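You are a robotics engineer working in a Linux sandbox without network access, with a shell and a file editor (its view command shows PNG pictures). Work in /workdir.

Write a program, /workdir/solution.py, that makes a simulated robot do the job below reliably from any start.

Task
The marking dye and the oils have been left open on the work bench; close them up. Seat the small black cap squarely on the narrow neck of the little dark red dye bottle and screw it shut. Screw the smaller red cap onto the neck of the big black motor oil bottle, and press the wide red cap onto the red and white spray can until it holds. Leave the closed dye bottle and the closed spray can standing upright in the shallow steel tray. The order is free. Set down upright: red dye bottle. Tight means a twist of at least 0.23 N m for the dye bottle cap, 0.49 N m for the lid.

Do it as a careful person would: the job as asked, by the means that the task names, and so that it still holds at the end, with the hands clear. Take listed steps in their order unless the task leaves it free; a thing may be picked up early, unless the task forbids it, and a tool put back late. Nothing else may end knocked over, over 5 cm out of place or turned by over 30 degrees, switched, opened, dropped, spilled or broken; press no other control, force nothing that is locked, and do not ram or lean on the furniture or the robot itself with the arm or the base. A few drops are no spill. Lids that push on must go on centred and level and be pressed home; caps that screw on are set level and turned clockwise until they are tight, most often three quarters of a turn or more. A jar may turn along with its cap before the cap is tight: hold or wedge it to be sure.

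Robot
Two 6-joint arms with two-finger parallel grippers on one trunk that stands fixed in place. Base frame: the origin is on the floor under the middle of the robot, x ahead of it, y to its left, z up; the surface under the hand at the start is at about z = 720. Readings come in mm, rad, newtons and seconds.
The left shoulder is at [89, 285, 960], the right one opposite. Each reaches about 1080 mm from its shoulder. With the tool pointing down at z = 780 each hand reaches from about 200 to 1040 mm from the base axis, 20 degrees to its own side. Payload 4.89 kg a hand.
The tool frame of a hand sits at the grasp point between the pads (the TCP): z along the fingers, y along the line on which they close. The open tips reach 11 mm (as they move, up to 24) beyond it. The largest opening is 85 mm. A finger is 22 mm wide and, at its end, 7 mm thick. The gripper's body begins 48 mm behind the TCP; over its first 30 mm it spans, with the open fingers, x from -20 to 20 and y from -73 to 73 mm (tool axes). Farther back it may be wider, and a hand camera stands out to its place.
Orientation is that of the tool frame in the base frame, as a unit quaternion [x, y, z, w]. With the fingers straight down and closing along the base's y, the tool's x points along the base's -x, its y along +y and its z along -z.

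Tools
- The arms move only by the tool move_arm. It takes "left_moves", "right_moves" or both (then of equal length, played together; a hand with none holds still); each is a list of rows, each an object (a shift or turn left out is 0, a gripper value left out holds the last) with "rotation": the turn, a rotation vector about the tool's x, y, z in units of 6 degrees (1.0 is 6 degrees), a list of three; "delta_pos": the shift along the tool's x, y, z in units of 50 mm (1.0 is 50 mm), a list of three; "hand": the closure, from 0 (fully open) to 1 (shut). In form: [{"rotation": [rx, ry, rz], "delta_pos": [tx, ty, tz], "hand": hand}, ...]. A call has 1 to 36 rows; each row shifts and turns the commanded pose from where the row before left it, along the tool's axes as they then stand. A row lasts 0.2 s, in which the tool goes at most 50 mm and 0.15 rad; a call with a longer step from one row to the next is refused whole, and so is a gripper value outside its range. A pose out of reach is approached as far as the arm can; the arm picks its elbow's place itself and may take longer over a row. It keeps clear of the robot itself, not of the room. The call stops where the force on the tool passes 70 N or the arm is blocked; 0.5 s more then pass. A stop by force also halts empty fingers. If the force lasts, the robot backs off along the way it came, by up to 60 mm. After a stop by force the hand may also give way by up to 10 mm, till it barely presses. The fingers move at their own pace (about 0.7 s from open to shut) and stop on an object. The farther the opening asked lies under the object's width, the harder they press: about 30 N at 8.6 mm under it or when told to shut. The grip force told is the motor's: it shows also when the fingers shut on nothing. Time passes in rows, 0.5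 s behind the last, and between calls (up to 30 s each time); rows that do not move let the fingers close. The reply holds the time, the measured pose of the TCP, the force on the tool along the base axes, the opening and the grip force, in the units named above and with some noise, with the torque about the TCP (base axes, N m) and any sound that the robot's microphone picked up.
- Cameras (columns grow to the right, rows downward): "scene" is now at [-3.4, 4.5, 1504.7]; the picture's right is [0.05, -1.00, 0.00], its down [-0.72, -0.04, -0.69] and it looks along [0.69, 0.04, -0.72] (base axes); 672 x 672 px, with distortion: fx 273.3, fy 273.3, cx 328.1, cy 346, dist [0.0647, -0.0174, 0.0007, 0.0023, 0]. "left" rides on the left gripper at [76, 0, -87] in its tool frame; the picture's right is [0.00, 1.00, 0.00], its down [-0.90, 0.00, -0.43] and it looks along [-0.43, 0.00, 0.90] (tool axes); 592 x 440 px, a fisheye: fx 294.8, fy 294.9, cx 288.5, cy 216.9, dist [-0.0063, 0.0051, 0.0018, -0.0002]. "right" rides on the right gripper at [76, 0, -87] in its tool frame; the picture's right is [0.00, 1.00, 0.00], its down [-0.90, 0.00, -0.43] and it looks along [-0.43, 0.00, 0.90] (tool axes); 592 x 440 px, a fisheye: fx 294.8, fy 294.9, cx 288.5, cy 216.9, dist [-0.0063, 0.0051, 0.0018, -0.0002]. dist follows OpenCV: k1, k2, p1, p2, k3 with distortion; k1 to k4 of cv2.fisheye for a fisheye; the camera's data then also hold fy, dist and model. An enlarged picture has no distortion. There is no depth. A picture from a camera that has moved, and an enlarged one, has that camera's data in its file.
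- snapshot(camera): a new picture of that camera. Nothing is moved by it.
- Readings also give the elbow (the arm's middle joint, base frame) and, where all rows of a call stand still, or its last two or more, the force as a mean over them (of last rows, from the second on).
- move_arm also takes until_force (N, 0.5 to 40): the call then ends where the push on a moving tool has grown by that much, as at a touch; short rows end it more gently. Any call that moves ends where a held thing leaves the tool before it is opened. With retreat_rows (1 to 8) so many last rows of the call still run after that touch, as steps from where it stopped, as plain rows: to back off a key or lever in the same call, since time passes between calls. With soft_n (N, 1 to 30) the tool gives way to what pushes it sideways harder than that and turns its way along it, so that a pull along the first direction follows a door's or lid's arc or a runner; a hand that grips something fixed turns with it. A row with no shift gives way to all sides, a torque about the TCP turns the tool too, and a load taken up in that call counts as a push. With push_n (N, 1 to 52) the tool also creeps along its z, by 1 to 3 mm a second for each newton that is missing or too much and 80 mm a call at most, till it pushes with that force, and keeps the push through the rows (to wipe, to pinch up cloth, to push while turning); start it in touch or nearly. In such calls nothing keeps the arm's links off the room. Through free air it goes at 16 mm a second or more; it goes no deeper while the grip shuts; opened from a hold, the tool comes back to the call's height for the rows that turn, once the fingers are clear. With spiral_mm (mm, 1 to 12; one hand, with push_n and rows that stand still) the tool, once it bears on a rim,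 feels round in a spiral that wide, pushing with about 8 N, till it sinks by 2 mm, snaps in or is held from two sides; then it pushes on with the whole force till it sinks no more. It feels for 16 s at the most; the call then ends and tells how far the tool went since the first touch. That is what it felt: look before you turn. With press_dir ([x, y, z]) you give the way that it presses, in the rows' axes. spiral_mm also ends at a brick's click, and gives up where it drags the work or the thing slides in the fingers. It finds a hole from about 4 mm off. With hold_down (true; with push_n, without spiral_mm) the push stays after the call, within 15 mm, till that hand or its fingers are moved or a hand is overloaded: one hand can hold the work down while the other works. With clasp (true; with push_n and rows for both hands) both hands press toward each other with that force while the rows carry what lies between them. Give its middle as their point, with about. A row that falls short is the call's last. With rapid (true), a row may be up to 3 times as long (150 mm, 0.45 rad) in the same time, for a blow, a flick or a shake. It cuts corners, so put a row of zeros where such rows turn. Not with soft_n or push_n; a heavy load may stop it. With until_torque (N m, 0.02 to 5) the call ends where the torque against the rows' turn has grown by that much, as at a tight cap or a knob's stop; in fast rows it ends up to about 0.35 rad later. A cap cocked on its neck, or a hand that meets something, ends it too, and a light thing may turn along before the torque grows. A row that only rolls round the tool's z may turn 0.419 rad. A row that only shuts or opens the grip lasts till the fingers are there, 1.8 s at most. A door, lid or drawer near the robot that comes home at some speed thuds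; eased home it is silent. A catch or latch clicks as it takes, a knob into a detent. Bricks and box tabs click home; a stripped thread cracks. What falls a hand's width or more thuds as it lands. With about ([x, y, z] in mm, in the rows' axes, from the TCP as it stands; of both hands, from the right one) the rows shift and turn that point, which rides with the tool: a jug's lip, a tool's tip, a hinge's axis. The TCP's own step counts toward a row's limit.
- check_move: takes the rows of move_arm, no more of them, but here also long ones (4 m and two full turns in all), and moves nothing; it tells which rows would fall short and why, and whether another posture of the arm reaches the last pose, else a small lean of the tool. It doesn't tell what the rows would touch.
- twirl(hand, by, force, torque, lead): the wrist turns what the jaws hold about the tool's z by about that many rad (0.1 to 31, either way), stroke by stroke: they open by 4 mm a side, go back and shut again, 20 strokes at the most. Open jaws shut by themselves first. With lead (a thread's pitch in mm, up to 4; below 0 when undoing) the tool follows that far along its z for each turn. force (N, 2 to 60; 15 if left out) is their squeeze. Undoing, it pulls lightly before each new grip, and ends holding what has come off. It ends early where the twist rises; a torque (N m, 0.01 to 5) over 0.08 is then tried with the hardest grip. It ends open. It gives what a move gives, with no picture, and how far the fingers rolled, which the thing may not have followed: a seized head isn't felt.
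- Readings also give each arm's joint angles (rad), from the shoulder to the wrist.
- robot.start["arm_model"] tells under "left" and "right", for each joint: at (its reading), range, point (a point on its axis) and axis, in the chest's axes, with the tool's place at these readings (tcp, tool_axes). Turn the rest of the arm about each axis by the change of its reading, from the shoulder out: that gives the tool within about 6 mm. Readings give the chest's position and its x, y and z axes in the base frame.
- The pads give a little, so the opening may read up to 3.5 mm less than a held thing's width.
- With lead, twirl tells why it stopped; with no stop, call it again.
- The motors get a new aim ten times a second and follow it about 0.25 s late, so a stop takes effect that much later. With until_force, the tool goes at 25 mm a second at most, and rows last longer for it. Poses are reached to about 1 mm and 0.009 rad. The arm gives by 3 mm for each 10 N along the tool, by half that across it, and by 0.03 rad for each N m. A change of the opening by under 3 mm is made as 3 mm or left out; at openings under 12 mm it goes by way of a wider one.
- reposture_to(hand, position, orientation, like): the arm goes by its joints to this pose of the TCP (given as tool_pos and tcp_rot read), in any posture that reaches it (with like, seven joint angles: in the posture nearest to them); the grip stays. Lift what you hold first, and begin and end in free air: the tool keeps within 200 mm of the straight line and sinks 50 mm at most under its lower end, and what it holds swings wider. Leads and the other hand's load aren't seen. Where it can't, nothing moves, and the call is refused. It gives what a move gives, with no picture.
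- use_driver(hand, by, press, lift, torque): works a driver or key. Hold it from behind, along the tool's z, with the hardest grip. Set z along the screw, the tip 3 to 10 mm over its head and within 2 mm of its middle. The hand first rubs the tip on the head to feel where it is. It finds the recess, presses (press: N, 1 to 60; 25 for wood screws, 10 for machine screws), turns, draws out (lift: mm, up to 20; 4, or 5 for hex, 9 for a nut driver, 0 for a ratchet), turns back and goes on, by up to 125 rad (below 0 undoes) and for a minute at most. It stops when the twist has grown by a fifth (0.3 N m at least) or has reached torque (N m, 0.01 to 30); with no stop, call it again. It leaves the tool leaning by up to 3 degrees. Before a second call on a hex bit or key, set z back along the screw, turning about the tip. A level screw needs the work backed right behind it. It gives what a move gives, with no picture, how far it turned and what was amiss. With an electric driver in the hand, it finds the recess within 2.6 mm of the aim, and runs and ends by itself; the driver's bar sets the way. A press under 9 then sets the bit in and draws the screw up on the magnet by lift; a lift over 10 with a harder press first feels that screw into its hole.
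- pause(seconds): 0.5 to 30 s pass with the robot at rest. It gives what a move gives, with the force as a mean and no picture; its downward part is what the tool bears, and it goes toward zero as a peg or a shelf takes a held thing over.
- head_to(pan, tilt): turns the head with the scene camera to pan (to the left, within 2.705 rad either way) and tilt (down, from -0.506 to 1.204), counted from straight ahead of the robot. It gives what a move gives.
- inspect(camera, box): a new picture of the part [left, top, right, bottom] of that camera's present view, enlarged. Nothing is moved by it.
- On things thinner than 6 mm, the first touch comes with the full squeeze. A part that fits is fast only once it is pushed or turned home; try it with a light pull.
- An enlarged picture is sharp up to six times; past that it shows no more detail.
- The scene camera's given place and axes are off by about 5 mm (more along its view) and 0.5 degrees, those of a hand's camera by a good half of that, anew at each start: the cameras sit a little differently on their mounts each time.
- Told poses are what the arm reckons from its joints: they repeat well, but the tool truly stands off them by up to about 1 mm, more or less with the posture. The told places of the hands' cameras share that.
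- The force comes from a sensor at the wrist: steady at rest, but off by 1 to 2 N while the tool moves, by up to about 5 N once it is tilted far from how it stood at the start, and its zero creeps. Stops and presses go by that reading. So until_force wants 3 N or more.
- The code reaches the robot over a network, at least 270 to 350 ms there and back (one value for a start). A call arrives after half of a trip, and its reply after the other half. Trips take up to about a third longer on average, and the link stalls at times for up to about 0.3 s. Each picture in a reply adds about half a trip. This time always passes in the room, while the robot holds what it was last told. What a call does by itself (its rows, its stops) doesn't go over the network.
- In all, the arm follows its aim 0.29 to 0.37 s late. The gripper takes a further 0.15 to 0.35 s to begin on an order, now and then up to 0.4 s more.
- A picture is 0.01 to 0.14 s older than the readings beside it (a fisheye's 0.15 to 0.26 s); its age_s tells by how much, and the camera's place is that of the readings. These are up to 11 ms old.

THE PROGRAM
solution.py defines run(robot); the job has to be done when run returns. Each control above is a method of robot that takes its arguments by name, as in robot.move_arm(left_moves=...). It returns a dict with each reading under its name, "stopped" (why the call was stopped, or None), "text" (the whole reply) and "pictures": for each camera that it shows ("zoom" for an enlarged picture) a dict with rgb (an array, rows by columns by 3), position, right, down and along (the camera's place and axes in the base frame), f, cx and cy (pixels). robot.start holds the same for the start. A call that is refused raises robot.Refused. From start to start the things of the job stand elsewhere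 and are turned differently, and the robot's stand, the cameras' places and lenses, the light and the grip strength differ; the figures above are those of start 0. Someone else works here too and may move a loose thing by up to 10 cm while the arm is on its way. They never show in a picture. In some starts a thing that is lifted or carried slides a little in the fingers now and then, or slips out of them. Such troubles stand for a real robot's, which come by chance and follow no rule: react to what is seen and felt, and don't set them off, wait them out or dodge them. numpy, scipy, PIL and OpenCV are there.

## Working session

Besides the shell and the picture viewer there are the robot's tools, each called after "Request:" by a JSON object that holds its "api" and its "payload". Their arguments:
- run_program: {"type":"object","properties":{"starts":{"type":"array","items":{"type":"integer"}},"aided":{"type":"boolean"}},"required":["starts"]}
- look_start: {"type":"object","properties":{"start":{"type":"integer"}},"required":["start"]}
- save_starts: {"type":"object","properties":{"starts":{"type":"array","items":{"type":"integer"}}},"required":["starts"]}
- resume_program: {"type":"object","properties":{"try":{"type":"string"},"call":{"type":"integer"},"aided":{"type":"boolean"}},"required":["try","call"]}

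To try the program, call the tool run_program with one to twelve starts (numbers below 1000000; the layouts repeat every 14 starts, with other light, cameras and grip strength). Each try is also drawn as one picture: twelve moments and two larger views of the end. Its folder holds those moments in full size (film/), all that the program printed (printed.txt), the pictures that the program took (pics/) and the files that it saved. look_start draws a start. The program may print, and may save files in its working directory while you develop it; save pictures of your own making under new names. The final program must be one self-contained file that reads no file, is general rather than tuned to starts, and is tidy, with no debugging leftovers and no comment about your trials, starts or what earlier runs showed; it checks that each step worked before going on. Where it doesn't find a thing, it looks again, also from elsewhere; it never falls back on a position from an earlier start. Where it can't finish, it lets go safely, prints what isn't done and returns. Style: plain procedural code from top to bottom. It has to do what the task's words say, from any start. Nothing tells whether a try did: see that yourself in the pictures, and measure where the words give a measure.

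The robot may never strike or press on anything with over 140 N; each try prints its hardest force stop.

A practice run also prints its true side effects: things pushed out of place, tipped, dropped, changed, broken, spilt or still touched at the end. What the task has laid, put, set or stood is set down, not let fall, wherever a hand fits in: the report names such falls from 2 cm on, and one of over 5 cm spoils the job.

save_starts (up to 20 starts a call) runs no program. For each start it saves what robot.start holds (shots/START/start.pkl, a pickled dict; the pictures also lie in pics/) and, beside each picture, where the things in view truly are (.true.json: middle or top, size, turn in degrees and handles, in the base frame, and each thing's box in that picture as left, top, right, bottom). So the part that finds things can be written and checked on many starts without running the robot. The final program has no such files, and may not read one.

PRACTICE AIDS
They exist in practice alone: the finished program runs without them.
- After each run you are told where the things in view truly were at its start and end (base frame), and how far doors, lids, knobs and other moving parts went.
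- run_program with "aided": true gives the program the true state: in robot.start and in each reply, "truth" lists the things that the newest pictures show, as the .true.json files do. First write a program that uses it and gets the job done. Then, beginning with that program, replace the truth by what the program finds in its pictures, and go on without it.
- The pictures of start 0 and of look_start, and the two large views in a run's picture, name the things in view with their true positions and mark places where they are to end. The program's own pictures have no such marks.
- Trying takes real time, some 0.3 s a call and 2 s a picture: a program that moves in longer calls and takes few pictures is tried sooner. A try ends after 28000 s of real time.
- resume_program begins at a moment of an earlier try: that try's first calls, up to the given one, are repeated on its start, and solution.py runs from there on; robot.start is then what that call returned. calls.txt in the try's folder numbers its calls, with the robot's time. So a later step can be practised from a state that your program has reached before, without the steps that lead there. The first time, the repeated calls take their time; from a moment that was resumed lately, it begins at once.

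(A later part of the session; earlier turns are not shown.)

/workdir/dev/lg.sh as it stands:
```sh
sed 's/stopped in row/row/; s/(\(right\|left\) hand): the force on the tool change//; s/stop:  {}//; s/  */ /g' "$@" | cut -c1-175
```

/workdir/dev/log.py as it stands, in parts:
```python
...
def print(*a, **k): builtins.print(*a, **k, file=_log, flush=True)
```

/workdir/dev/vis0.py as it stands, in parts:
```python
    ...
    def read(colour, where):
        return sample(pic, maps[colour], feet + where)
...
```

Request:
{"api": "run_program", "payload": {"starts": [28,29,30,31,32,33,34], "aided": true}}

```text
start 28: the program ran to its end; ended at 599 s after 377 calls; force stops 0; side effects: none; picture: runs/020_start28/film.png
truly, at the start (base frame, mm): marking dye bottle middle [514.0, 305.0, 789.0], turned 32.0 degrees; steel parts tray middle [956.0, 210.0, 731.0], turned -88.0 degrees; motor oil bottle middle [594.0, -20.0, 831.0], turned -174.0 degrees; penetrating oil can middle [402.0, -253.0, 801.0], turned 98.0 degrees; lid middle [451.0, -90.0, 743.0], turned -90.0 degrees; bench scale tare button middle [665.0, 185.0, 739.0], slid to -0.0 (shut 0.0, open 2.0); bench scale middle [751.0, 240.0, 729.0], turned -90.0 degrees; worn dressing stone middle [965.0, 575.0, 1059.0], turned -65.0 degrees; steel tee bracket middle [715.0, -280.0, 757.0], turned -86.0 degrees; dye bottle cap middle [471.0, 150.0, 727.0], turned -90.0 degrees; lid middle [441.0, 50.0, 731.0], turned -90.0 degrees
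truly, at the end (base frame, mm): marking dye bottle middle [958.0, 152.0, 793.0], turned 34.0 degrees; steel parts tray middle [956.0, 210.0, 731.0], turned -88.0 degrees; motor oil bottle middle [594.0, -19.0, 831.0], turned -174.0 degrees; penetrating oil can middle [955.0, 267.0, 805.0], turned -173.0 degrees; lid middle [594.0, -19.0, 936.0], turned 9.0 degrees
truly, parts that move: bench scale tare button slides from 0 (shut) to 2 (open) mm: -0 at the start, -0 to -0 on the way, -0 at the end

start 29: the program ran to its end; ended at 570 s after 363 calls; force stops 0; side effects: none; picture: runs/020_start29/film.png
truly, at the start (base frame, mm): marking dye bottle middle [332.0, 238.0, 789.0], turned 5.0 degrees; steel parts tray middle [715.0, 205.0, 731.0], turned -88.0 degrees; motor oil bottle middle [341.0, 72.0, 831.0], turned 103.0 degrees; penetrating oil can middle [358.0, -118.0, 801.0], turned -31.0 degrees; worn dressing stone middle [765.0, 525.0, 1059.0], turned -65.0 degrees; worn dressing stone middle [780.0, 600.0, 1055.0], turned -100.0 degrees; grease tin lid middle [765.0, 612.0, 926.0], turned -90.0 degrees; worn dressing stone middle [865.0, 555.0, 1057.0], turned -55.0 degrees; steel pipe foot middle [640.0, -200.0, 759.0], turned -90.0 degrees; pliers middle [552.0, -28.0, 728.0], turned 5.0 degrees; long tee wrench middle [753.0, 454.0, 790.0], turned -104.0 degrees; steel tee bracket middle [515.0, -330.0, 757.0], turned -86.0 degrees; wire brush middle [535.0, 60.0, 740.0], turned 0.0 degrees; middle tee wrench middle [830.0, 444.0, 805.0], turned -52.0 degrees; grease tin middle [765.0, 612.0, 867.0], turned -90.0 degrees; bench scale middle [510.0, 235.0, 729.0], turned -90.0 degrees
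truly, at the end (base frame, mm): marking dye bottle middle [718.0, 147.0, 793.0], turned 135.0 degrees; steel parts tray middle [715.0, 205.0, 731.0], turned -88.0 degrees; motor oil bottle middle [342.0, 72.0, 831.0], turned 102.0 degrees; penetrating oil can middle [713.0, 263.0, 805.0], turned -11.0 degrees; worn dressing stone middle [765.0, 525.0, 1059.0], turned -65.0 degrees; steel tee bracket middle [515.0, -330.0, 757.0], turned -86.0 degrees; worn dressing stone middle [780.0, 600.0, 1055.0], turned -100.0 degrees; earth magnet middle [648.0, -476.0, 755.0], turned -115.0 degrees; steel base plate middle [645.0, -335.0, 736.0], turned -93.0 degrees
truly, parts that move: bench scale tare button slides from 0 (shut) to 2 (open) mm: -0 at the start, -0 to -0 on the way, -0 at the end

start 30: the program ran to its end; ended at 565 s after 363 calls; force stops 0; side effects: none; picture: runs/020_start30/film.png
truly, at the start (base frame, mm): marking dye bottle middle [335.0, 273.0, 789.0], turned 95.0 degrees; steel parts tray middle [799.0, 208.0, 731.0], turned 95.0 degrees; motor oil bottle middle [365.0, -15.0, 831.0], turned -115.0 degrees; penetrating oil can middle [326.0, -181.0, 801.0], turned 97.0 degrees; worn dressing stone middle [765.0, 575.0, 1059.0], turned -65.0 degrees; steel tee bracket middle [515.0, -280.0, 757.0], turned -86.0 degrees; steel pipe foot middle [640.0, -150.0, 759.0], turned -90.0 degrees; steel base plate middle [645.0, -285.0, 736.0], turned -93.0 degrees; pliers middle [589.0, -23.0, 728.0], turned 5.0 degrees; bench scale middle [547.0, 240.0, 729.0], turned -90.0 degrees; steel lug middle [760.0, -180.0, 735.0], turned -75.0 degrees; worn dressing stone middle [780.0, 650.0, 1055.0], turned -100.0 degrees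; wire brush middle [572.0, 65.0, 740.0], turned 0.0 degrees; bench scale tare button middle [461.0, 185.0, 739.0], slid to -0.0 (shut 0.0, open 2.0); earth magnet middle [648.0, -426.0, 755.0], turned -115.0 degrees; worn dressing stone middle [865.0, 605.0, 1057.0], turned -55.0 degrees
truly, at the end (base frame, mm): marking dye bottle middle [794.0, 266.0, 793.0], turned 45.0 degrees; steel parts tray middle [799.0, 208.0, 731.0], turned 95.0 degrees; motor oil bottle middle [363.0, -16.0, 831.0], turned -115.0 degrees; penetrating oil can middle [804.0, 150.0, 805.0], turned -136.0 degrees; worn dressing stone middle [765.0, 575.0, 1059.0], turned -65.0 degrees; steel tee bracket middle [515.0, -280.0, 757.0], turned -86.0 degrees; lid middle [363.0, -16.0, 936.0], turned 7.0 degrees; earth magnet middle [648.0, -426.0, 755.0], turned -115.0 degrees; drive wheel middle [650.0, -665.0, 850.0], turned to 0.0 degrees (shut 0.0, open 360.0)
truly, parts that move: bench scale tare button slides from 0 (shut) to 2 (open) mm: -0 at the start, -0 to -0 on the way, -0 at the end; drive wheel turns from 0 (shut) to 360 (open) degrees: 0 at the start, 0 to 0 on the way, 0 at the end

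start 31: the program ran to its end; ended at 542 s after 340 calls; force stops 0; side effects: red flask tipped; done tray was pushed out of place; picture: runs/020_start31/film.png
truly, at the start (base frame, mm): marking dye bottle middle [293.0, 103.0, 789.0], turned 18.0 degrees; steel parts tray middle [797.0, 202.0, 731.0], turned 112.0 degrees; motor oil bottle middle [362.0, -115.0, 831.0], turned -65.0 degrees; penetrating oil can middle [259.0, -250.0, 801.0], turned -62.0 degrees; steel tee bracket middle [565.0, -330.0, 757.0], turned -86.0 degrees; bench scale middle [505.0, 190.0, 729.0], turned -90.0 degrees; bench scale tare button middle [419.0, 135.0, 739.0], slid to -0.0 (shut 0.0, open 2.0); wire brush middle [530.0, 15.0, 740.0], turned 0.0 degrees
truly, at the end (base frame, mm): marking dye bottle middle [712.0, 252.0, 755.0], turned -94.0 degrees; steel parts tray middle [745.0, 210.0, 731.0], turned 127.0 degrees; motor oil bottle middle [362.0, -115.0, 831.0], turned -65.0 degrees; penetrating oil can middle [783.0, 158.0, 805.0], turned 113.0 degrees; lid middle [362.0, -115.0, 936.0], turned 7.0 degrees; steel tee bracket middle [565.0, -330.0, 757.0], turned -86.0 degrees; worn dressing stone middle [815.0, 525.0, 1059.0], turned -65.0 degrees
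truly, parts that move: bench scale tare button slides from 0 (shut) to 2 (open) mm: -0 at the start, -0 to -0 on the way, -0 at the end

start 32: the program ran to its end; ended at 758 s after 459 calls; force stops 0; side effects: none; picture: runs/020_start32/film.png
truly, at the start (base frame, mm): marking dye bottle middle [380.0, 252.0, 789.0], turned 131.0 degrees; steel parts tray middle [863.0, 234.0, 731.0], turned 1.0 degrees; motor oil bottle middle [377.0, -145.0, 831.0], turned 96.0 degrees; penetrating oil can middle [410.0, -267.0, 801.0], turned 86.0 degrees; worn dressing stone middle [865.0, 525.0, 1059.0], turned -65.0 degrees; bench scale middle [574.0, 190.0, 729.0], turned -90.0 degrees; long tee wrench middle [853.0, 454.0, 790.0], turned -104.0 degrees; worn dressing stone middle [880.0, 600.0, 1055.0], turned -100.0 degrees; bench scale tare button middle [488.0, 135.0, 739.0], slid to -0.0 (shut 0.0, open 2.0); middle tee wrench middle [930.0, 444.0, 805.0], turned -52.0 degrees; worn dressing stone middle [965.0, 555.0, 1057.0], turned -55.0 degrees; wire brush middle [599.0, 15.0, 740.0], turned 0.0 degrees; grease tin lid middle [865.0, 612.0, 926.0], turned -90.0 degrees; steel tee bracket middle [615.0, -330.0, 757.0], turned -86.0 degrees
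truly, at the end (base frame, mm): marking dye bottle middle [804.0, 233.0, 793.0], turned 134.0 degrees; steel parts tray middle [863.0, 234.0, 731.0], turned 1.0 degrees; motor oil bottle middle [377.0, -145.0, 831.0], turned 96.0 degrees; penetrating oil can middle [922.0, 237.0, 805.0], turned 39.0 degrees; lid middle [377.0, -145.0, 936.0], turned 8.0 degrees; steel tee bracket middle [615.0, -330.0, 757.0], turned -86.0 degrees
truly, parts that move: bench scale tare button slides from 0 (shut) to 2 (open) mm: -0 at the start, -0 to -0 on the way, -0 at the end; feed slide switch turns from 0 (shut) to 90 (open) degrees: 0 at the start, 0 to 0 on the way, 0 at the end

start 33: the program ran to its end; ended at 538 s after 339 calls; force stops 0; side effects: none; picture: runs/020_start33/film.png
truly, at the start (base frame, mm): marking dye bottle middle [352.0, 244.0, 789.0], turned 35.0 degrees; steel parts tray middle [847.0, 251.0, 731.0], turned -81.0 degrees; motor oil bottle middle [428.0, 49.0, 831.0], turned 75.0 degrees; penetrating oil can middle [422.0, -363.0, 801.0], turned -84.0 degrees; steel tee bracket middle [565.0, -280.0, 757.0], turned -86.0 degrees; steel pipe foot middle [690.0, -150.0, 759.0], turned -90.0 degrees; bench scale tare button middle [522.0, 185.0, 739.0], slid to -0.0 (shut 0.0, open 2.0); steel base plate middle [695.0, -285.0, 736.0], turned -93.0 degrees; bench scale middle [608.0, 240.0, 729.0], turned -90.0 degrees; pliers middle [650.0, -23.0, 728.0], turned 5.0 degrees
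truly, at the end (base frame, mm): marking dye bottle middle [857.0, 194.0, 793.0], turned 36.0 degrees; steel parts tray middle [847.0, 251.0, 731.0], turned -81.0 degrees; motor oil bottle middle [428.0, 48.0, 831.0], turned 75.0 degrees; penetrating oil can middle [838.0, 306.0, 805.0], turned -13.0 degrees; steel tee bracket middle [565.0, -280.0, 757.0], turned -86.0 degrees
truly, parts that move: bench scale tare button slides from 0 (shut) to 2 (open) mm: -0 at the start, -0 to -0 on the way, -0 at the end; drive wheel turns from 0 (shut) to 360 (open) degrees: 0 at the start, 0 to 0 on the way, 0 at the end; torch trigger slides from 0 (shut) to 5 (open) mm: -0 at the start, -0 to -0 on the way, -0 at the end; bench grinder start button slides from 0 (shut) to 5 (open) mm: -0 at the start, -0 to -0 on the way, -0 at the end

start 34: the program ran to its end; ended at 545 s after 341 calls; force stops 0; side effects: none; picture: runs/020_start34/film.png
truly, at the start (base frame, mm): marking dye bottle middle [268.0, 288.0, 789.0], turned -84.0 degrees; steel parts tray middle [827.0, 184.0, 731.0], turned -86.0 degrees; motor oil bottle middle [320.0, 57.0, 831.0], turned 64.0 degrees; penetrating oil can middle [380.0, -105.0, 801.0], turned 109.0 degrees; pliers middle [572.0, -23.0, 728.0], turned 5.0 degrees; worn dressing stone middle [815.0, 575.0, 1059.0], turned -65.0 degrees; steel pipe foot middle [690.0, -150.0, 759.0], turned -90.0 degrees; wire brush middle [555.0, 65.0, 740.0], turned 0.0 degrees; steel tee bracket middle [565.0, -280.0, 757.0], turned -86.0 degrees; bench scale middle [530.0, 240.0, 729.0], turned -90.0 degrees; bench scale tare button middle [444.0, 185.0, 739.0], slid to -0.0 (shut 0.0, open 2.0); steel base plate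 middle [695.0, -285.0, 736.0], turned -93.0 degrees; worn dressing stone middle [830.0, 650.0, 1055.0], turned -100.0 degrees; steel lug middle [810.0, -180.0, 735.0], turned -75.0 degrees; long tee wrench middle [803.0, 504.0, 790.0], turned -104.0 degrees
truly, at the end (base frame, mm): marking dye bottle middle [831.0, 125.0, 793.0], turned -83.0 degrees; steel parts tray middle [827.0, 184.0, 731.0], turned -86.0 degrees; motor oil bottle middle [319.0, 57.0, 831.0], turned 64.0 degrees; penetrating oil can middle [823.0, 242.0, 805.0], turned 80.0 degrees; steel tee bracket middle [565.0, -280.0, 757.0], turned -86.0 degrees
truly, parts that move: bench scale tare button slides from 0 (shut) to 2 (open) mm: -0 at the start, -0 to -0 on the way, -0 at the end
```

```bash
cd /workdir; grep -H -E 'MOVED|TROUBLE|no view' runs/020_start*/log.txt | cut -c1-220; grep -H 'held err' runs/020_start*/log.txt | awk '{print}' | cut -c10-100 | head -120 | tr -s ' ' | sed 's/log.txt: held err//' | paste - - - - ; sh dev/lg.sh runs/020_start31/log.txt | grep -v -E '^turned' | tail -42
```

```text
runs/020_start31/log.txt:MOVED tray [797. 202. 112.] [745. 210. 127.] seen at down dye 455.4 0
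runs/020_start31/log.txt:MOVED can [818. 149.  94.] [782. 164. 110.] seen at down dye 455.4 0
runs/020_start31/log.txt:MOVED can [782. 164. 110.] [783. 158. 113.] seen at nadir oil 464.9 0
runs/020_start31/log.txt:MOVED dye [774.63 254.88   0.  ] [712. 252. -94.] seen at nadir oil 464.9 97
runs/020_start32/log.txt:TROUBLE put_cap_on can the cap would not go on the can
start28/ [ 0.13 -0.02 -0.6 ] tilt 1	start28/ [0.02 0.15 0.6 ] tilt 0	start28/ [ 0.27 -0.09 -0.1 ] tilt 0	start28/ [ 0.67 -0.8 0.1 ] tilt 1
start28/ [-0.4 0.35 -0.3 ] tilt 0	start28/ [-0.25 0.1 -0.7 ] tilt 0	start28/ [ 1.03 -0.8 0.04] tilt 1	start28/ [-0.34 -0.87 0.27] tilt 1
start28/ [-0.2 0.52 0.2 ] tilt 0	start28/ [0.97 0.23 0.3 ] tilt 0	start28/ [ 1.13 0.55 -1.01] tilt 0	start28/ [ 0.4 1.06 -0.61] tilt 0
start28/ [ 0.02 -0.39 0.29] tilt 1	start28/ [ 0.11 -0.28 0.01] tilt 0	start28/ [-0.35 -0.4 0.2 ] tilt 0	start29/ [-0. 0.69 0.4 ] tilt 0
start29/ [-0.31 0.38 0.1 ] tilt 0	start29/ [ 0.57 -0.45 -0.52] tilt 0	start29/ [ 0.15 -0.4 0.2 ] tilt 0	start29/ [ 0.09 -0.44 -0.3 ] tilt 0
start29/ [-0.03 -0.02 -0.3 ] tilt 0	start29/ [ 0.21 -0.49 0.17] tilt 0	start29/ [-0.04 -0.04 -0.79] tilt 0	start29/ [ 0.11 -0.36 -0.1 ] tilt 0
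start29/ [ 0.29 0.11 -0. ] tilt 0	start29/ [ 0.09 0.43 -0.29] tilt 0	start29/ [ 0.64 0.04 -0.29] tilt 0	start30/ [ 0.44 0.09 -0.1 ] tilt 0
start30/ [1. 0.1 0. ] tilt 0	start30/ [-0.53 0.93 -0.2 ] tilt 0	start30/ [0.45 1.04 0.4 ] tilt 0	start30/ [-0.2 -0.2 -0.21] tilt 1
start30/ [ 0.4 -0.4 0.6] tilt 0	start30/ [ -0.21 0.17 -18.99] tilt 1	start30/ [ 0.09 -0.42 -18.87] tilt 0	start30/ [ -1.37 0.24 -18.54] tilt 0
start30/ [ 0.14 -0.33 -0.6 ] tilt 0	start30/ [ 0.02 -0.05 -0.52] tilt 0	start30/ [-0.43 -0.09 -0.11] tilt 0	start31/ [ 0.41 0.36 -0.8 ] tilt 0
start31/ [ 0.05 -0.19 -0. ] tilt 0	start31/ [ 0.33 -0.05 -0.03] tilt 0	start31/ [ 0.16 -0.34 -0.01] tilt 0	start31/ [-0.25 0.2 -0.3 ] tilt 0
start31/ [0.05 0. 1.6 ] tilt 0	start31/ [ 2.11 -0.13 -1.9 ] tilt 0	start31/ [-2.29 1.51 -5.49] tilt 1	start31/ [-2.95 1.78 -5.5 ] tilt 1
start31/ [-13.24 11.93 -86.48] tilt 7	start31/ [-39.71 7.33 -76.23] tilt 37	start31/ [-67.63 -2.88 9.43] tilt 86	start32/ [-0.04 -0.42 -0.6 ] tilt 0
start32/ [ 0.79 -0.32 0.1 ] tilt 0	start32/ [-0.04 0.8 0.1 ] tilt 0	start32/ [ 0.02 -0.03 0.5 ] tilt 0	start32/ [-0.42 -0.21 -0.4 ] tilt 0
start32/ [-0.51 -0.01 0.4 ] tilt 0	start32/ [-0.19 0.18 -0. ] tilt 0	start32/ [ 0.64 0.33 -0. ] tilt 0	start32/ [ 0.19 5.48 -37.4 ] tilt 0
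start32/ [ -0.82 -4.29 -37.39] tilt 0	start32/ [ -0.07 -4.32 -37.8 ] tilt 1	start32/ [ 0.13 -0.22 0.81] tilt 0	start32/ [ -1.16 -0.72 -15.33] tilt 3
start32/ [ -0.59 -0.62 -14.3 ] tilt 2	start32/ [ -0.66 0.16 -30. ] tilt 0	start32/ [ -0.99 -0.45 -30.3 ] tilt 0	start32/ [ -1.45 -0.08 -30.31] tilt 0
start33/ [-0.46 -0.05 -0.6 ] tilt 0	start33/ [-0.34 -0.06 -0.2 ] tilt 0	start33/ [ 0.39 0.08 -0.5 ] tilt 0	start33/ [-0.58 0.66 -0. ] tilt 0
start33/ [-0.3 -0.28 0.1 ] tilt 0	start33/ [ 0.2 -0.44 0.5 ] tilt 0	start33/ [ 0.16 -0.42 -0.11] tilt 0	start33/ [ 0.82 0.25 -8.2 ] tilt 0
start33/ [ 1.98 1.08 -10.99] tilt 2	start33/ [-0.11 -0.44 -0.69] tilt 0	start33/ [ 0.26 0.2 -0.79] tilt 0	start33/ [ 0.25 -0.18 -0.62] tilt 0
start34/ [ 0.19 0.26 -0.2 ] tilt 0	start34/ [ 0.81 -0.11 -0.2 ] tilt 0	start34/ [-0.46 0.68 -0.2 ] tilt 1	start34/ [-0.32 0.29 -0.4 ] tilt 1
start34/ [-0.59 0.02 -0.3 ] tilt 0	start34/ [ 0.06 -0.09 0.2 ] tilt 0	start34/ [-0.48 0.07 0.3 ] tilt 0	start34/ [-0.6 0.12 -0.68] tilt 0
start34/ [-0.35 0.56 0.09] tilt 0	start34/ [-0.4 0.29 -0.32] tilt 0	start34/ [-0.65 -0.68 -0.3 ] tilt 0	start34/ [ 0.34 0.24 -0.16] tilt 0
picked t 226.6 [ 225.2 99.7 814.2 -140.01 0.04] F [0.2, -0.1, -0.7] T [0.0, 0.04, 0.0] w 27.3 g 35.0 
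 held err [-0.25 0.2 -0.3 ] tilt 0
above t 233.7 [ 292.9 102.9 918.3 -140.01 0.04] F [0.0, -0.5, 0.0] T [0.08, -0.01, 0.02] w 27.3 g 34.7 
 held err [0.05 0. 1.6 ] tilt 0
touch t 240.9 [ 293.3 102.6 874.7 -140.01 -0.03] F [-0.3, -0.6, 0.6] T [0.06, 0.04, 0.01] w 27.3 g 34.5 stop: row 9 d {}
before t 270.3 [ 323.7 -261.3 866.6 -189.76 -59.97] F [-1.4, 1.3, 0.5] T [-0.1, -0.14, 0.22] w 85.0 g 0.0 
closed t 279.0 [ 263.6 -251.1 831.1 -189.82 -59.98] F [-1.0, 1.1, -0.2] T [-0.06, -0.03, 0.14] w 65.9 g 34.4 
lifted t 281.5 [ 263.5 -250.9 916. -189.82 -59.98] F [-1.6, 1.0, -3.3] T [-0.05, -0.08, 0.15] w 65.5 g 33.2 
 held err [ 2.11 -0.13 -1.9 ] tilt 0
over tray t 293.7 [814.2 151.2 918.6 -39.86 -59.88] F [0.1, -0.2, -1.7] T [0.18, 0.16, 0.02] w 65.1 g 32.3 
 held err [-2.29 1.51 -5.49] tilt 1
down t 299.1 [814.6 151.8 840.6 -40.36 -59.94] F [-0.1, -1.1, -2.1] T [0.2, 0.09, 0.13] w 65.1 g 32.6 stop: row 11 d {}
 held err [-2.95 1.78 -5.5 ] tilt 1
plan 28 left [293. 102. 876.8 20. 0. ] 100 [298.97 98.55 809.22 -30. 80. ] t 309.4 [349.6 56.4 942.2 -40.24 -0.15] F [0.3, -0.3, -0.5] T [0.03, 0.06, 0.02] w 80.3 g 0.1 
closed t 323.3 [293.5 102.5 876.6 20.04 -0.15] F [0.3, -0.2, 0.4] T [0.09, 0.04, 0.02] w 27.3 g 34.7 
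before t 333.9 [358. 64.4 822.2 -30.09 80.2 ] F [1.0, 0.5, 0.6] T [-0.06, -0.04, 0.12] w 85.0 g 0.0 
closed t 342.4 [298.9 98.6 808.5 -29.87 80.02] F [1.1, 0.1, 0.6] T [-0.02, -0.04, 0.13] w 54.2 g 34.3 
closed t 360.3 [292.9 102.3 877. 19.92 0.36] F [-0.2, 0.6, 0.4] T [0.0, 0.03, -0.02] w 27.3 g 34.8 
closed t 380.3 [293.1 102.4 877.1 19.7 -0. ] F [-0.3, 1.1, -0.2] T [0.05, -0.01, -0.01] w 27.3 g 34.5 
before t 432.1 [258.3 60.1 848.1 49.68 -45.1 ] F [0.1, -0.3, -1.1] T [0.09, -0.07, 0.05] w 85.0 g 0.0 
closed t 440.6 [289.8 98.2 799.3 50.26 -45.1 ] F [0.2, -0.4, -0.7] T [0.09, -0.01, 0.06] w 55.8 g 34.6 
lifted t 443.2 [290.2 98.5 883.8 50.29 -44.9 ] F [0.0, -0.6, -1.2] T [0.15, -0.08, 0.05] w 56.9 g 0.0 
 held err [-13.24 11.93 -86.48] tilt 7
over tray t 449.2 [770.3 254.9 888.5 9.78 -45.45] F [0.7, -0.8, -3.2] T [0.06, -0.09, 0.1] w 28.1 g 34.6 stop: {'heard': 'click'}
 held err [-39.71 7.33 -76.23] tilt 37
down t 455.4 [770.2 254.4 793.9 9.85 -44.72] F [3.0, -0.6, 0.7] T [0.15, 0.14, 0.07] w 27.7 g 35.0 
MOVED tray [797. 202. 112.] [745. 210. 127.] seen at down dye 455.4 0
MOVED can [818. 149. 94.] [782. 164. 110.] seen at down dye 455.4 0
 held err [-67.63 -2.88 9.43] tilt 86
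MOVED can [782. 164. 110.] [783. 158. 113.] seen at nadir oil 464.9 0
MOVED dye [774.63 254.88 0. ] [712. 252. -94.] seen at nadir oil 464.9 97
plan 32 left [ 362. -115. 953.1 70. 0. ] 280 [ 377.21 -147.63 810. -65. 65. ] t 464.9 [ 436. -102.2 1024.6 9.87 -0.14] F [0.8, -0.7, -0.3] T [0.11, 0.12, 0.01] w 69.8 g 0.0 
closed t 478.9 [ 362. -115.4 953.6 70.21 0.19] F [0.6, -0.9, 0.0] T [0.12, -0.01, 0.02] w 39.4 g 34.3 
before t 485.8 [ 403.9 -204.1 840.8 -64.86 65.44] F [1.6, -0.1, -0.6] T [0.1, 0.15, 0.19] w 85.0 g 0.0 
closed t 494.3 [ 377. -147.2 809.9 -64.91 65.14] F [2.0, -0.7, -0.2] T [0.07, 0.14, 0.18] w 56.6 g 35.2 
 true dye ([712.0, 252.0, 755.0], -94.0, 97, [708.0, 802.0])
 true can ([783.0, 158.0, 805.0], 113.0, 0, [724.0, 885.0])
 true oil ([362.0, -115.0, 831.0], -65.0, 0, [720.0, 943.0])
 true oil cap ([362.0, -115.0, 936.0], 7.0, 0, [925.0, 947.0])
 true dye cap ([773.0, 256.0, 772.0], -84.0, 86, [752.0, 792.0])
 true can cap ([782.0, 164.0, 877.0], 82.0, 0, [854.0, 900.0])
 true tray ([745.0, 210.0, 731.0], 127.0, 0, [720.0, 742.0])
```

View /workdir/runs/020_start31/film.png

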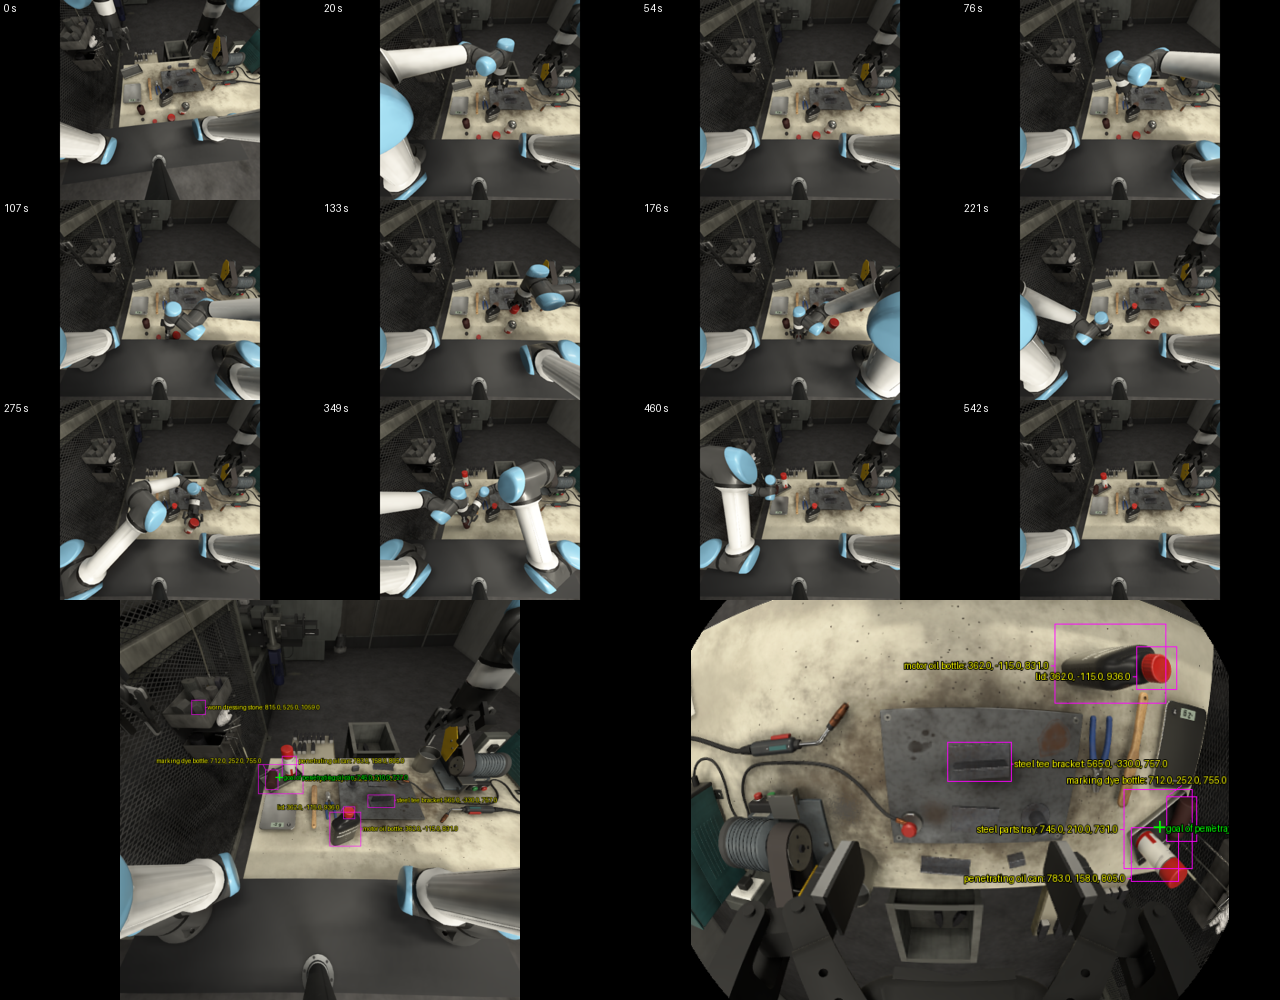

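```bash
cd /workdir; sh dev/lg.sh runs/020_start32/log.txt | grep -v -E '^turned|^before|true ' | cut -c1-150 | sed -n '2,100p'
```

```text
closed t 129.1 [ 272.5 -139.5 765.3 -29.72 -6.9 ] F [-1.0, -0.9, 3.3] T [0.12, -0.21, 0.05] w 58.5 g 29.2 
picked t 131.2 [ 272.8 -139.8 831.9 -30.19 -6.79] F [-0.6, -1.3, -0.4] T [0.16, -0.08, 0.04] w 58.5 g 28.6 
 held err [-0.04 -0.42 -0.6 ] tilt 0
above t 143.8 [ 409. -265.8 962.2 -29.62 -6.82] F [0.0, -0.9, 0.2] T [0.12, 0.01, 0.03] w 58.1 g 27.6 
 held err [ 0.79 -0.32 0.1 ] tilt 0
touch t 150.6 [ 408.7 -266.2 890.5 -30.09 -6.82] F [0.2, -0.2, 0.4] T [0.02, 0.03, 0.03] w 64.9 g 30.1 
touch t 159.3 [ 410.5 -266.4 890.3 -30.07 -7.2 ] F [-0.4, -0.3, 0.2] T [0.05, 0.03, 0.05] w 64.9 g 29.4 
touch t 169.2 [ 406.4 -266.6 891.1 -30.15 -7.08] F [0.5, -0.5, 0.2] T [0.1, -0.04, 0.06] w 64.9 g 29.7 
touch t 178.8 [ 409.8 -264.8 891.4 -30.08 -6.9 ] F [-1.0, -0.8, 0.5] T [0.11, -0.13, 0.05] w 64.9 g 29.5 
touch t 188.6 [ 408.9 -266.5 890.6 -30.08 -6.9 ] F [-0.2, -0.4, -0.5] T [0.05, -0.02, 0.04] w 64.9 g 30.0 
touch t 198.6 [ 407.9 -265. 890. -30.08 -7.01] F [0.0, -0.7, 0.1] T [0.09, 0.02, 0.05] w 64.9 g 29.9 
touch t 208.2 [ 410.3 -267.5 890.6 -30.17 -6.56] F [-0.6, 0.5, 0.3] T [0.06, 0.01, 0.04] w 64.9 g 30.1 
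TROUBLE put_cap_on can the cap would not go on the can
recover t 211.1 [ 408.8 -266.6 962.3 -30.08 -6.76] F [0.1, -0.1, -0.1] T [0.0, 0.0, 0.02] w 64.9 g 29.7 
closed t 267.9 [ 270. -137.8 762.8 39.99 -0.18] F [-0.2, -1.0, 3.7] T [0.09, 0.06, 0.0] w 58.8 g 25.7 
picked t 270.1 [ 270.1 -138.5 831.7 39.99 -0.03] F [0.4, -1.2, -0.6] T [0.18, 0.06, 0.0] w 58.8 g 25.3 
 held err [-0.04 0.8 0.1 ] tilt 0
above t 281.6 [ 408. -264.9 959.3 60. -0.26] F [0.1, -1.1, -0.2] T [0.15, 0.02, 0.0] w 58.8 g 25.2 
 held err [ 0.02 -0.03 0.5 ] tilt 0
touch t 290.3 [ 407.9 -265.6 892.8 60. -0.36] F [0.7, 0.0, 1.8] T [0.03, 0.09, 0.03] w 64.9 g 29.8 stop: row 16 {}
pressed t 294.8 [ 408.5 -265.2 891.4 60. -0.3] F [-2.7, -1.4, 21.6] T [0.02, 0.09, 0.0] w 64.9 g 29.3 stop: {'heard': 'snap'}
pulled 4.2 t 299.6 [ 408.1 -265.2 893.4 60. -0.26] F [-0.8, -0.5, -3.0] T [0.06, -0.12, 0.03] w 64.9 g 29.6 
back t 301.3 [ 408.1 -265.1 891.6 60. -0.26] F [-1.3, -0.9, 0.4] T [0.14, -0.12, 0.02] w 64.9 g 30.0 stop: row 4 d {}
closed t 328.8 [263.8 -0.4 745.4 9.87 0.25] F [1.0, 0.2, 0.5] T [-0.01, 0.15, 0.02] w 38.8 g 29.7 
picked t 331.0 [264.1 0.1 815.8 9.87 0.1 ] F [0.4, -0.4, -0.1] T [0.08, 0.06, -0.01] w 38.8 g 29.6 
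 held err [-0.42 -0.21 -0.4 ] tilt 0
above t 342.4 [ 377.2 -146.1 1003. 10.33 0.1 ] F [0.9, -0.3, 0.2] T [0.07, 0.14, 0.0] w 38.8 g 30.4 
 held err [-0.51 -0.01 0.4 ] tilt 0
touch t 347.7 [ 376.7 -145.1 953. 9.87 0.25] F [0.3, -0.3, 1.4] T [0.05, 0.06, 0.03] w 38.8 g 29.6 stop: row 10 d {}
closed t 371.7 [294.1 100.1 745.3 10.33 0.03] F [0.2, -0.3, 0.9] T [0.06, 0.05, 0.03] w 27.2 g 29.8 
picked t 373.8 [294.4 99.8 814.3 9.87 0.22] F [0.7, -0.3, -0.3] T [0.06, 0.1, -0.02] w 27.2 g 30.0 
 held err [-0.19 0.18 -0. ] tilt 0
above t 384.5 [379.6 251.8 920.3 9.76 0.36] F [0.9, -0.6, 0.0] T [0.13, 0.16, 0.01] w 27.2 g 30.2 
 held err [ 0.64 0.33 -0. ] tilt 0
touch t 391.7 [379.7 252.5 876.9 9.76 -0.13] F [0.5, 0.2, 1.0] T [0.04, 0.08, 0.01] w 27.2 g 29.9 stop: row 7 d {}
aside t 401.9 [ 481.6 -379.5 1149.2 -0. 0.46] F [-0.6, -0.7, 0.0] T [0.1, -0.08, 0.02] w 84.7 g 0.1 
closed t 432.3 [ 405.8 -270.8 830.8 80.19 -59.93] F [1.6, -3.4, 0.2] T [0.24, 0.14, 0.35] w 65.3 g 29.5 
lifted t 434.9 [ 405.8 -271.4 916.2 80.26 -59.97] F [2.4, -3.3, -3.6] T [0.27, 0.16, 0.35] w 65.6 g 29.7 
 held err [ 0.19 5.48 -37.4 ] tilt 0
over tray t 449.7 [268.4 -63.9 916.2 -90.06 -59.87] F [-1.9, 0.3, -4.9] T [-0.24, -0.08, 0.29] w 65.6 g 30.1 
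 held err [ -0.82 -4.29 -37.39] tilt 0
down t 453.7 [268.7 -63.8 868.6 -90.09 -59.91] F [-1.3, 1.5, -5.0] T [-0.34, -0.03, 0.21] w 65.6 g 29.4 stop: row 3 d {}
 held err [ -0.07 -4.32 -37.8 ] tilt 1
closed t 487.0 [270.3 -68.1 831.6 -90.3 -60.09] F [1.4, -2.6, 0.4] T [0.32, 0.11, -0.12] w 65.6 g 30.1 
lifted t 489.6 [270.5 -68.1 915.8 -90.27 -59.98] F [1.3, -3.8, -3.5] T [0.25, 0.1, -0.09] w 65.6 g 29.1 
 held err [ 0.13 -0.22 0.81] tilt 0
over tray t 502.4 [914.8 233.2 923.9 30.14 -60.35] F [0.0, 2.1, -2.2] T [-0.15, 0.09, -0.12] w 65.3 g 29.0 
 held err [ -1.16 -0.72 -15.33] tilt 3
down t 507.5 [916.6 232.3 849.9 29.7 -60.13] F [0.0, 1.8, -1.6] T [-0.15, 0.16, -0.08] w 65.3 g 29.3 stop: row 9 d {}
 held err [ -0.59 -0.62 -14.3 ] tilt 2
plan 28 left [379. 254. 876.8 10. 0. ] 100 [384.28 249.57 809.22 -40. 80. ] t 517.8 [445. 292. 940.4 30.02 -0.02] F [0.3, -0.3, 0.0] T [0.1, 0.06, 0.0
closed t 531.1 [379.5 254.1 876.5 10.1 0.23] F [0.6, 0.1, 1.0] T [0.04, 0.07, 0.01] w 27.2 g 30.0 
closed t 548.1 [384.6 249.6 809.5 -40.26 80.1 ] F [3.1, -1.2, -1.1] T [0.19, 0.17, 0.12] w 54.7 g 29.7 
closed t 566.1 [379.3 254.1 876.2 9.98 0.11] F [0.5, -0.8, 0.5] T [-0.01, 0.07, 0.0] w 27.2 g 30.2 
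closed t 586.0 [379.6 254.1 876.4 9.98 0.13] F [0.8, -0.9, 0.7] T [0.03, 0.13, 0.0] w 27.5 g 29.9 
closed t 645.9 [374.7 251.6 798.8 29.95 -44.78] F [0.4, 2.4, 1.0] T [-0.23, 0.11, -0.11] w 54.7 g 29.7 
lifted t 648.5 [374.4 251.3 883.8 29.99 -44.81] F [0.4, 1.9, -1.8] T [-0.18, 0.09, -0.11] w 54.1 g 30.0 
 held err [ -0.66 0.16 -30. ] tilt 0
over tray t 654.2 [801.7 231. 887.1 29.84 -44.79] F [0.3, 1.7, -2.5] T [-0.12, 0.0, -0.08] w 54.1 g 29.4 
 held err [ -0.99 -0.45 -30.3 ] tilt 0
down t 658.6 [801. 230.7 833.1 30.04 -44.87] F [0.9, 1.9, 0.5] T [-0.16, 0.02, -0.02] w 54.1 g 29.6 stop: row 5 d {}
 held err [ -1.45 -0.08 -30.31] tilt 0
plan 32 left [ 377. -145. 953.1 70. 0. ] 280 [ 380.76 -180.8 810. -84. 65. ] t 668.2 [ 442. -105.6 1025.9 29.91 -0.14] F [0.6, 0.2, 0.3] T [0.02, 0.1,
closed t 681.6 [ 377. -145.1 953.3 70.05 0.35] F [1.7, -0.3, 0.8] T [0.04, 0.14, -0.01] w 39.1 g 29.5 
closed t 697.7 [ 381.2 -180. 810. -83.73 64.73] F [2.2, -2.5, 0.2] T [0.15, 0.1, 0.23] w 56.4 g 29.5 
```

```bash
cd /workdir; for s in 30 33; do echo $s; sh dev/lg.sh runs/020_start$s/log.txt | grep -A1 -E '^(lifted|over tray|down|pressed|pulled)' | grep -v '^--' | cut -c1-150; done; grep -h pulled runs/020_start*/log.txt | cut -c1-12 | paste -s; grep -c snap runs/020_start*/log.txt
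```

```text
30
pressed t 149.0 [ 326.9 -181. 887.5 -0.23 0.23] F [-3.1, -3.6, 19.1] T [-0.07, -0.05, 0.02] w 66.0 g 33.8 stop: {'heard': 'snap'}
pulled 3.1 t 153.5 [ 326.9 -181.2 889.6 -0.23 0.23] F [-0.8, -0.6, -3.1] T [0.09, -0.11, 0.0] w 66.0 g 33.8 
back t 155.5 [ 326.6 -181.4 887.3 -0.23 0.23] F [-0.9, -1.1, 0.6] T [0.1, -0.07, 0.0] w 66.0 g 33.2 stop: row 5 d {}
lifted t 307.1 [ 330.7 -180.3 916.8 -169.82 -60.13] F [-2.5, -0.5, -4.8] T [0.01, 0.0, -0.03] w 65.7 g 32.7 
 held err [ -0.21 0.17 -18.99] tilt 1
over tray t 314.5 [799.6 153.2 922.7 -39.9 -59.89] F [1.1, -2.6, 0.8] T [0.42, 0.41, 0.19] w 65.7 g 33.1 
 held err [ 0.09 -0.42 -18.87] tilt 0
down t 319.2 [800.2 153.7 854.3 -40.41 -60.6 ] F [1.8, -3.1, 1.5] T [0.4, 0.4, 0.13] w 65.7 g 32.9 stop: row 8 d {}
 held err [ -1.37 0.24 -18.54] tilt 0
lifted t 461.6 [331.4 270.1 883.8 50.13 -44.98] F [3.0, -2.0, -2.5] T [0.21, 0.25, 0.35] w 53.9 g 33.5 
 held err [ 0.14 -0.33 -0.6 ] tilt 0
over tray t 467.3 [789.5 265. 889.7 -0.11 -45.28] F [2.3, -2.0, -0.1] T [0.16, 0.43, 0.21] w 53.9 g 33.6 
 held err [ 0.02 -0.05 -0.52] tilt 0
down t 473.0 [790.1 265.9 803.3 0.3 -45.18] F [2.3, -1.5, 2.5] T [0.12, 0.39, 0.16] w 53.9 g 33.2 stop: row 13 d {}
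 held err [-0.43 -0.09 -0.11] tilt 0
33
pressed t 147.0 [ 422.9 -363.5 892. -10.21 -0.22] F [-2.0, -0.1, 23.7] T [0.1, 0.06, -0.03] w 64.8 g 45.2 stop: {'heard': 'snap'}
pulled 3.4 t 151.7 [ 422.1 -363.4 894.1 -10.21 0.12] F [0.0, -0.2, -3.2] T [0.03, -0.02, -0.02] w 64.8 g 44.9 
back t 153.4 [ 422. -363.5 892.4 -10.21 0.12] F [0.0, -0.6, 0.4] T [0.08, 0.05, -0.01] w 64.8 g 44.7 stop: row 4 d {}
lifted t 285.0 [ 416.4 -358.6 916.6 -40.19 -60.2 ] F [1.0, 0.3, -2.9] T [-0.01, 0.1, -0.08] w 65.2 g 44.8 
 held err [ 0.16 -0.42 -0.11] tilt 0
over tray t 296.1 [830.2 306.9 920.7 30.4 -60.09] F [1.7, 0.7, -3.3] T [-0.1, 0.11, 0.11] w 65.2 g 43.3 
 held err [ 0.82 0.25 -8.2 ] tilt 0
down t 301.3 [833.2 305.3 846.5 29.8 -59.96] F [1.4, 0.7, -2.6] T [-0.09, 0.09, 0.07] w 65.2 g 44.3 stop: row 10 d {}
 held err [ 1.98 1.08 -10.99] tilt 2
lifted t 436.9 [347.8 242.7 884.3 30.18 -45.1 ] F [1.6, 0.3, -2.9] T [-0.07, 0.13, 0.09] w 55.6 g 43.8 
 held err [-0.11 -0.44 -0.69] tilt 0
over tray t 445.2 [851.1 189.7 890.4 29.85 -45.07] F [1.1, 0.3, -2.3] T [-0.1, 0.14, 0.08] w 55.6 g 43.0 
 held err [ 0.26 0.2 -0.79] tilt 0
down t 451.0 [851.9 191.5 804.2 29.88 -45.41] F [1.5, 0.3, -2.5] T [-0.1, 0.17, 0.12] w 55.6 g 43.0 stop: row 12 d {}
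 held err [ 0.25 -0.18 -0.62] tilt 0
pulled 3.5 t	pulled 4.0 t	pulled 3.1 t	pulled 3.4 t	pulled 4.2 t	pulled 3.4 t	pulled 4.5 t
runs/020_start28/log.txt:1
runs/020_start29/log.txt:1
runs/020_start30/log.txt:1
runs/020_start31/log.txt:1
runs/020_start32/log.txt:1
runs/020_start33/log.txt:1
runs/020_start34/log.txt:1
```

```bash
cd /workdir
grep -h -A0 '^picked' runs/020_start*/log.txt | awk '{print $(NF-5),$(NF-4),$(NF-3),$(NF-2)}' | paste - - -
cat > dev/sh.py <<'E'
import pickle, sys, glob, numpy as np, cv2
def load(s, run='020'): return pickle.load(open(f'runs/{run}_start{s}/p.pkl','rb'))
def tile(imgs, cols, size, out, labels=None, gamma=1.0):
    ims=[np.ascontiguousarray((255*(cv2.resize(i,(size,size),interpolation=cv2.INTER_AREA)/255.)**gamma).astype(np.uint8)) for i in imgs]
    for im,l in zip(ims,labels or []): cv2.putText(im,str(l),(3,12),0,0.42,(255,255,0),1)
    while len(ims)%cols: ims.append(np.zeros_like(ims[0]))
    m=np.vstack([np.hstack(ims[i:i+cols]) for i in range(0,len(ims),cols)])
    cv2.imwrite(out,m[...,::-1])
E
python - <<'E'
exec(open('dev/sh.py').read())
P=load(29); print([(l,p['rgb'].shape[0],round(p['f'])) for l,p in P]); 
Q=[(l,p) for l,p in P if not l.startswith('cal')]
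tile([p['rgb'] for l,p in Q],8,200,'dev/a.png',[l for l,p in Q],0.8)
E
du -sh runs
```

```text
w 58.8 g 29.3		
[('zone', 672, 591), ('far', 672, 1352), ('cal left', 592, 734), ('calwide left', 592, 236), ('cal left', 592, 734), ('calwide left', 592, 236), ('cal left', 592, 734), ('calwide left', 592, 236), ('cal left', 592, 901), ('cal left', 592, 734), ('cal left', 592, 735), ('cal left', 592, 734), ('cal right', 592, 735), ('calwide right', 592, 236), ('cal right', 592, 734), ('calwide right', 592, 236), ('cal right', 592, 735), ('calwide right', 592, 236), ('cal right', 592, 901), ('cal right', 592, 734), ('cal right', 592, 735), ('cal right', 592, 734), ('nadir can cap', 592, 694), ('wide can cap', 592, 236), ('before can cap', 592, 484), ('picked can cap', 592, 639), ('nadir can', 592, 695), ('wide can', 592, 236), ('above can cap', 592, 639), ('nadir oil cap', 592, 694), ('wide oil cap', 592, 236), ('before oil cap', 592, 485), ('picked oil cap', 592, 620), ('nadir oil', 592, 750), ('wide oil', 592, 236), ('above oil cap', 592, 620), ('nadir dye cap', 592, 694), ('wide dye cap', 592, 236), ('before dye cap', 592, 481), ('picked dye cap', 592, 622), ('nadir dye', 592, 695), ('wide dye', 592, 236), ('above dye cap', 592, 622), ('tray', 592, 368), ('nadir can', 592, 695), ('wide can', 592, 236), ('before can', 592, 485), ('lifted can', 592, 236), ('over tray can', 592, 236), ('down can', 592, 236), ('nadir dye', 592, 695), ('wide dye', 592, 236), ('before dye', 592, 455), ('tray', 592, 368), ('nadir dye', 592, 694), ('wide dye', 592, 236), ('before dye', 592, 462), ('lifted dye', 592, 236), ('over tray dye', 592, 236), ('down dye', 592, 236), ('nadir oil', 592, 694), ('wide oil', 592, 236), ('before oil', 592, 428), ('zone', 672, 591), ('far', 672, 1352)]
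1.3G	runsawk: cmd. line:1: (FILENAME=- FNR=2) fatal: attempt to access field -4
```

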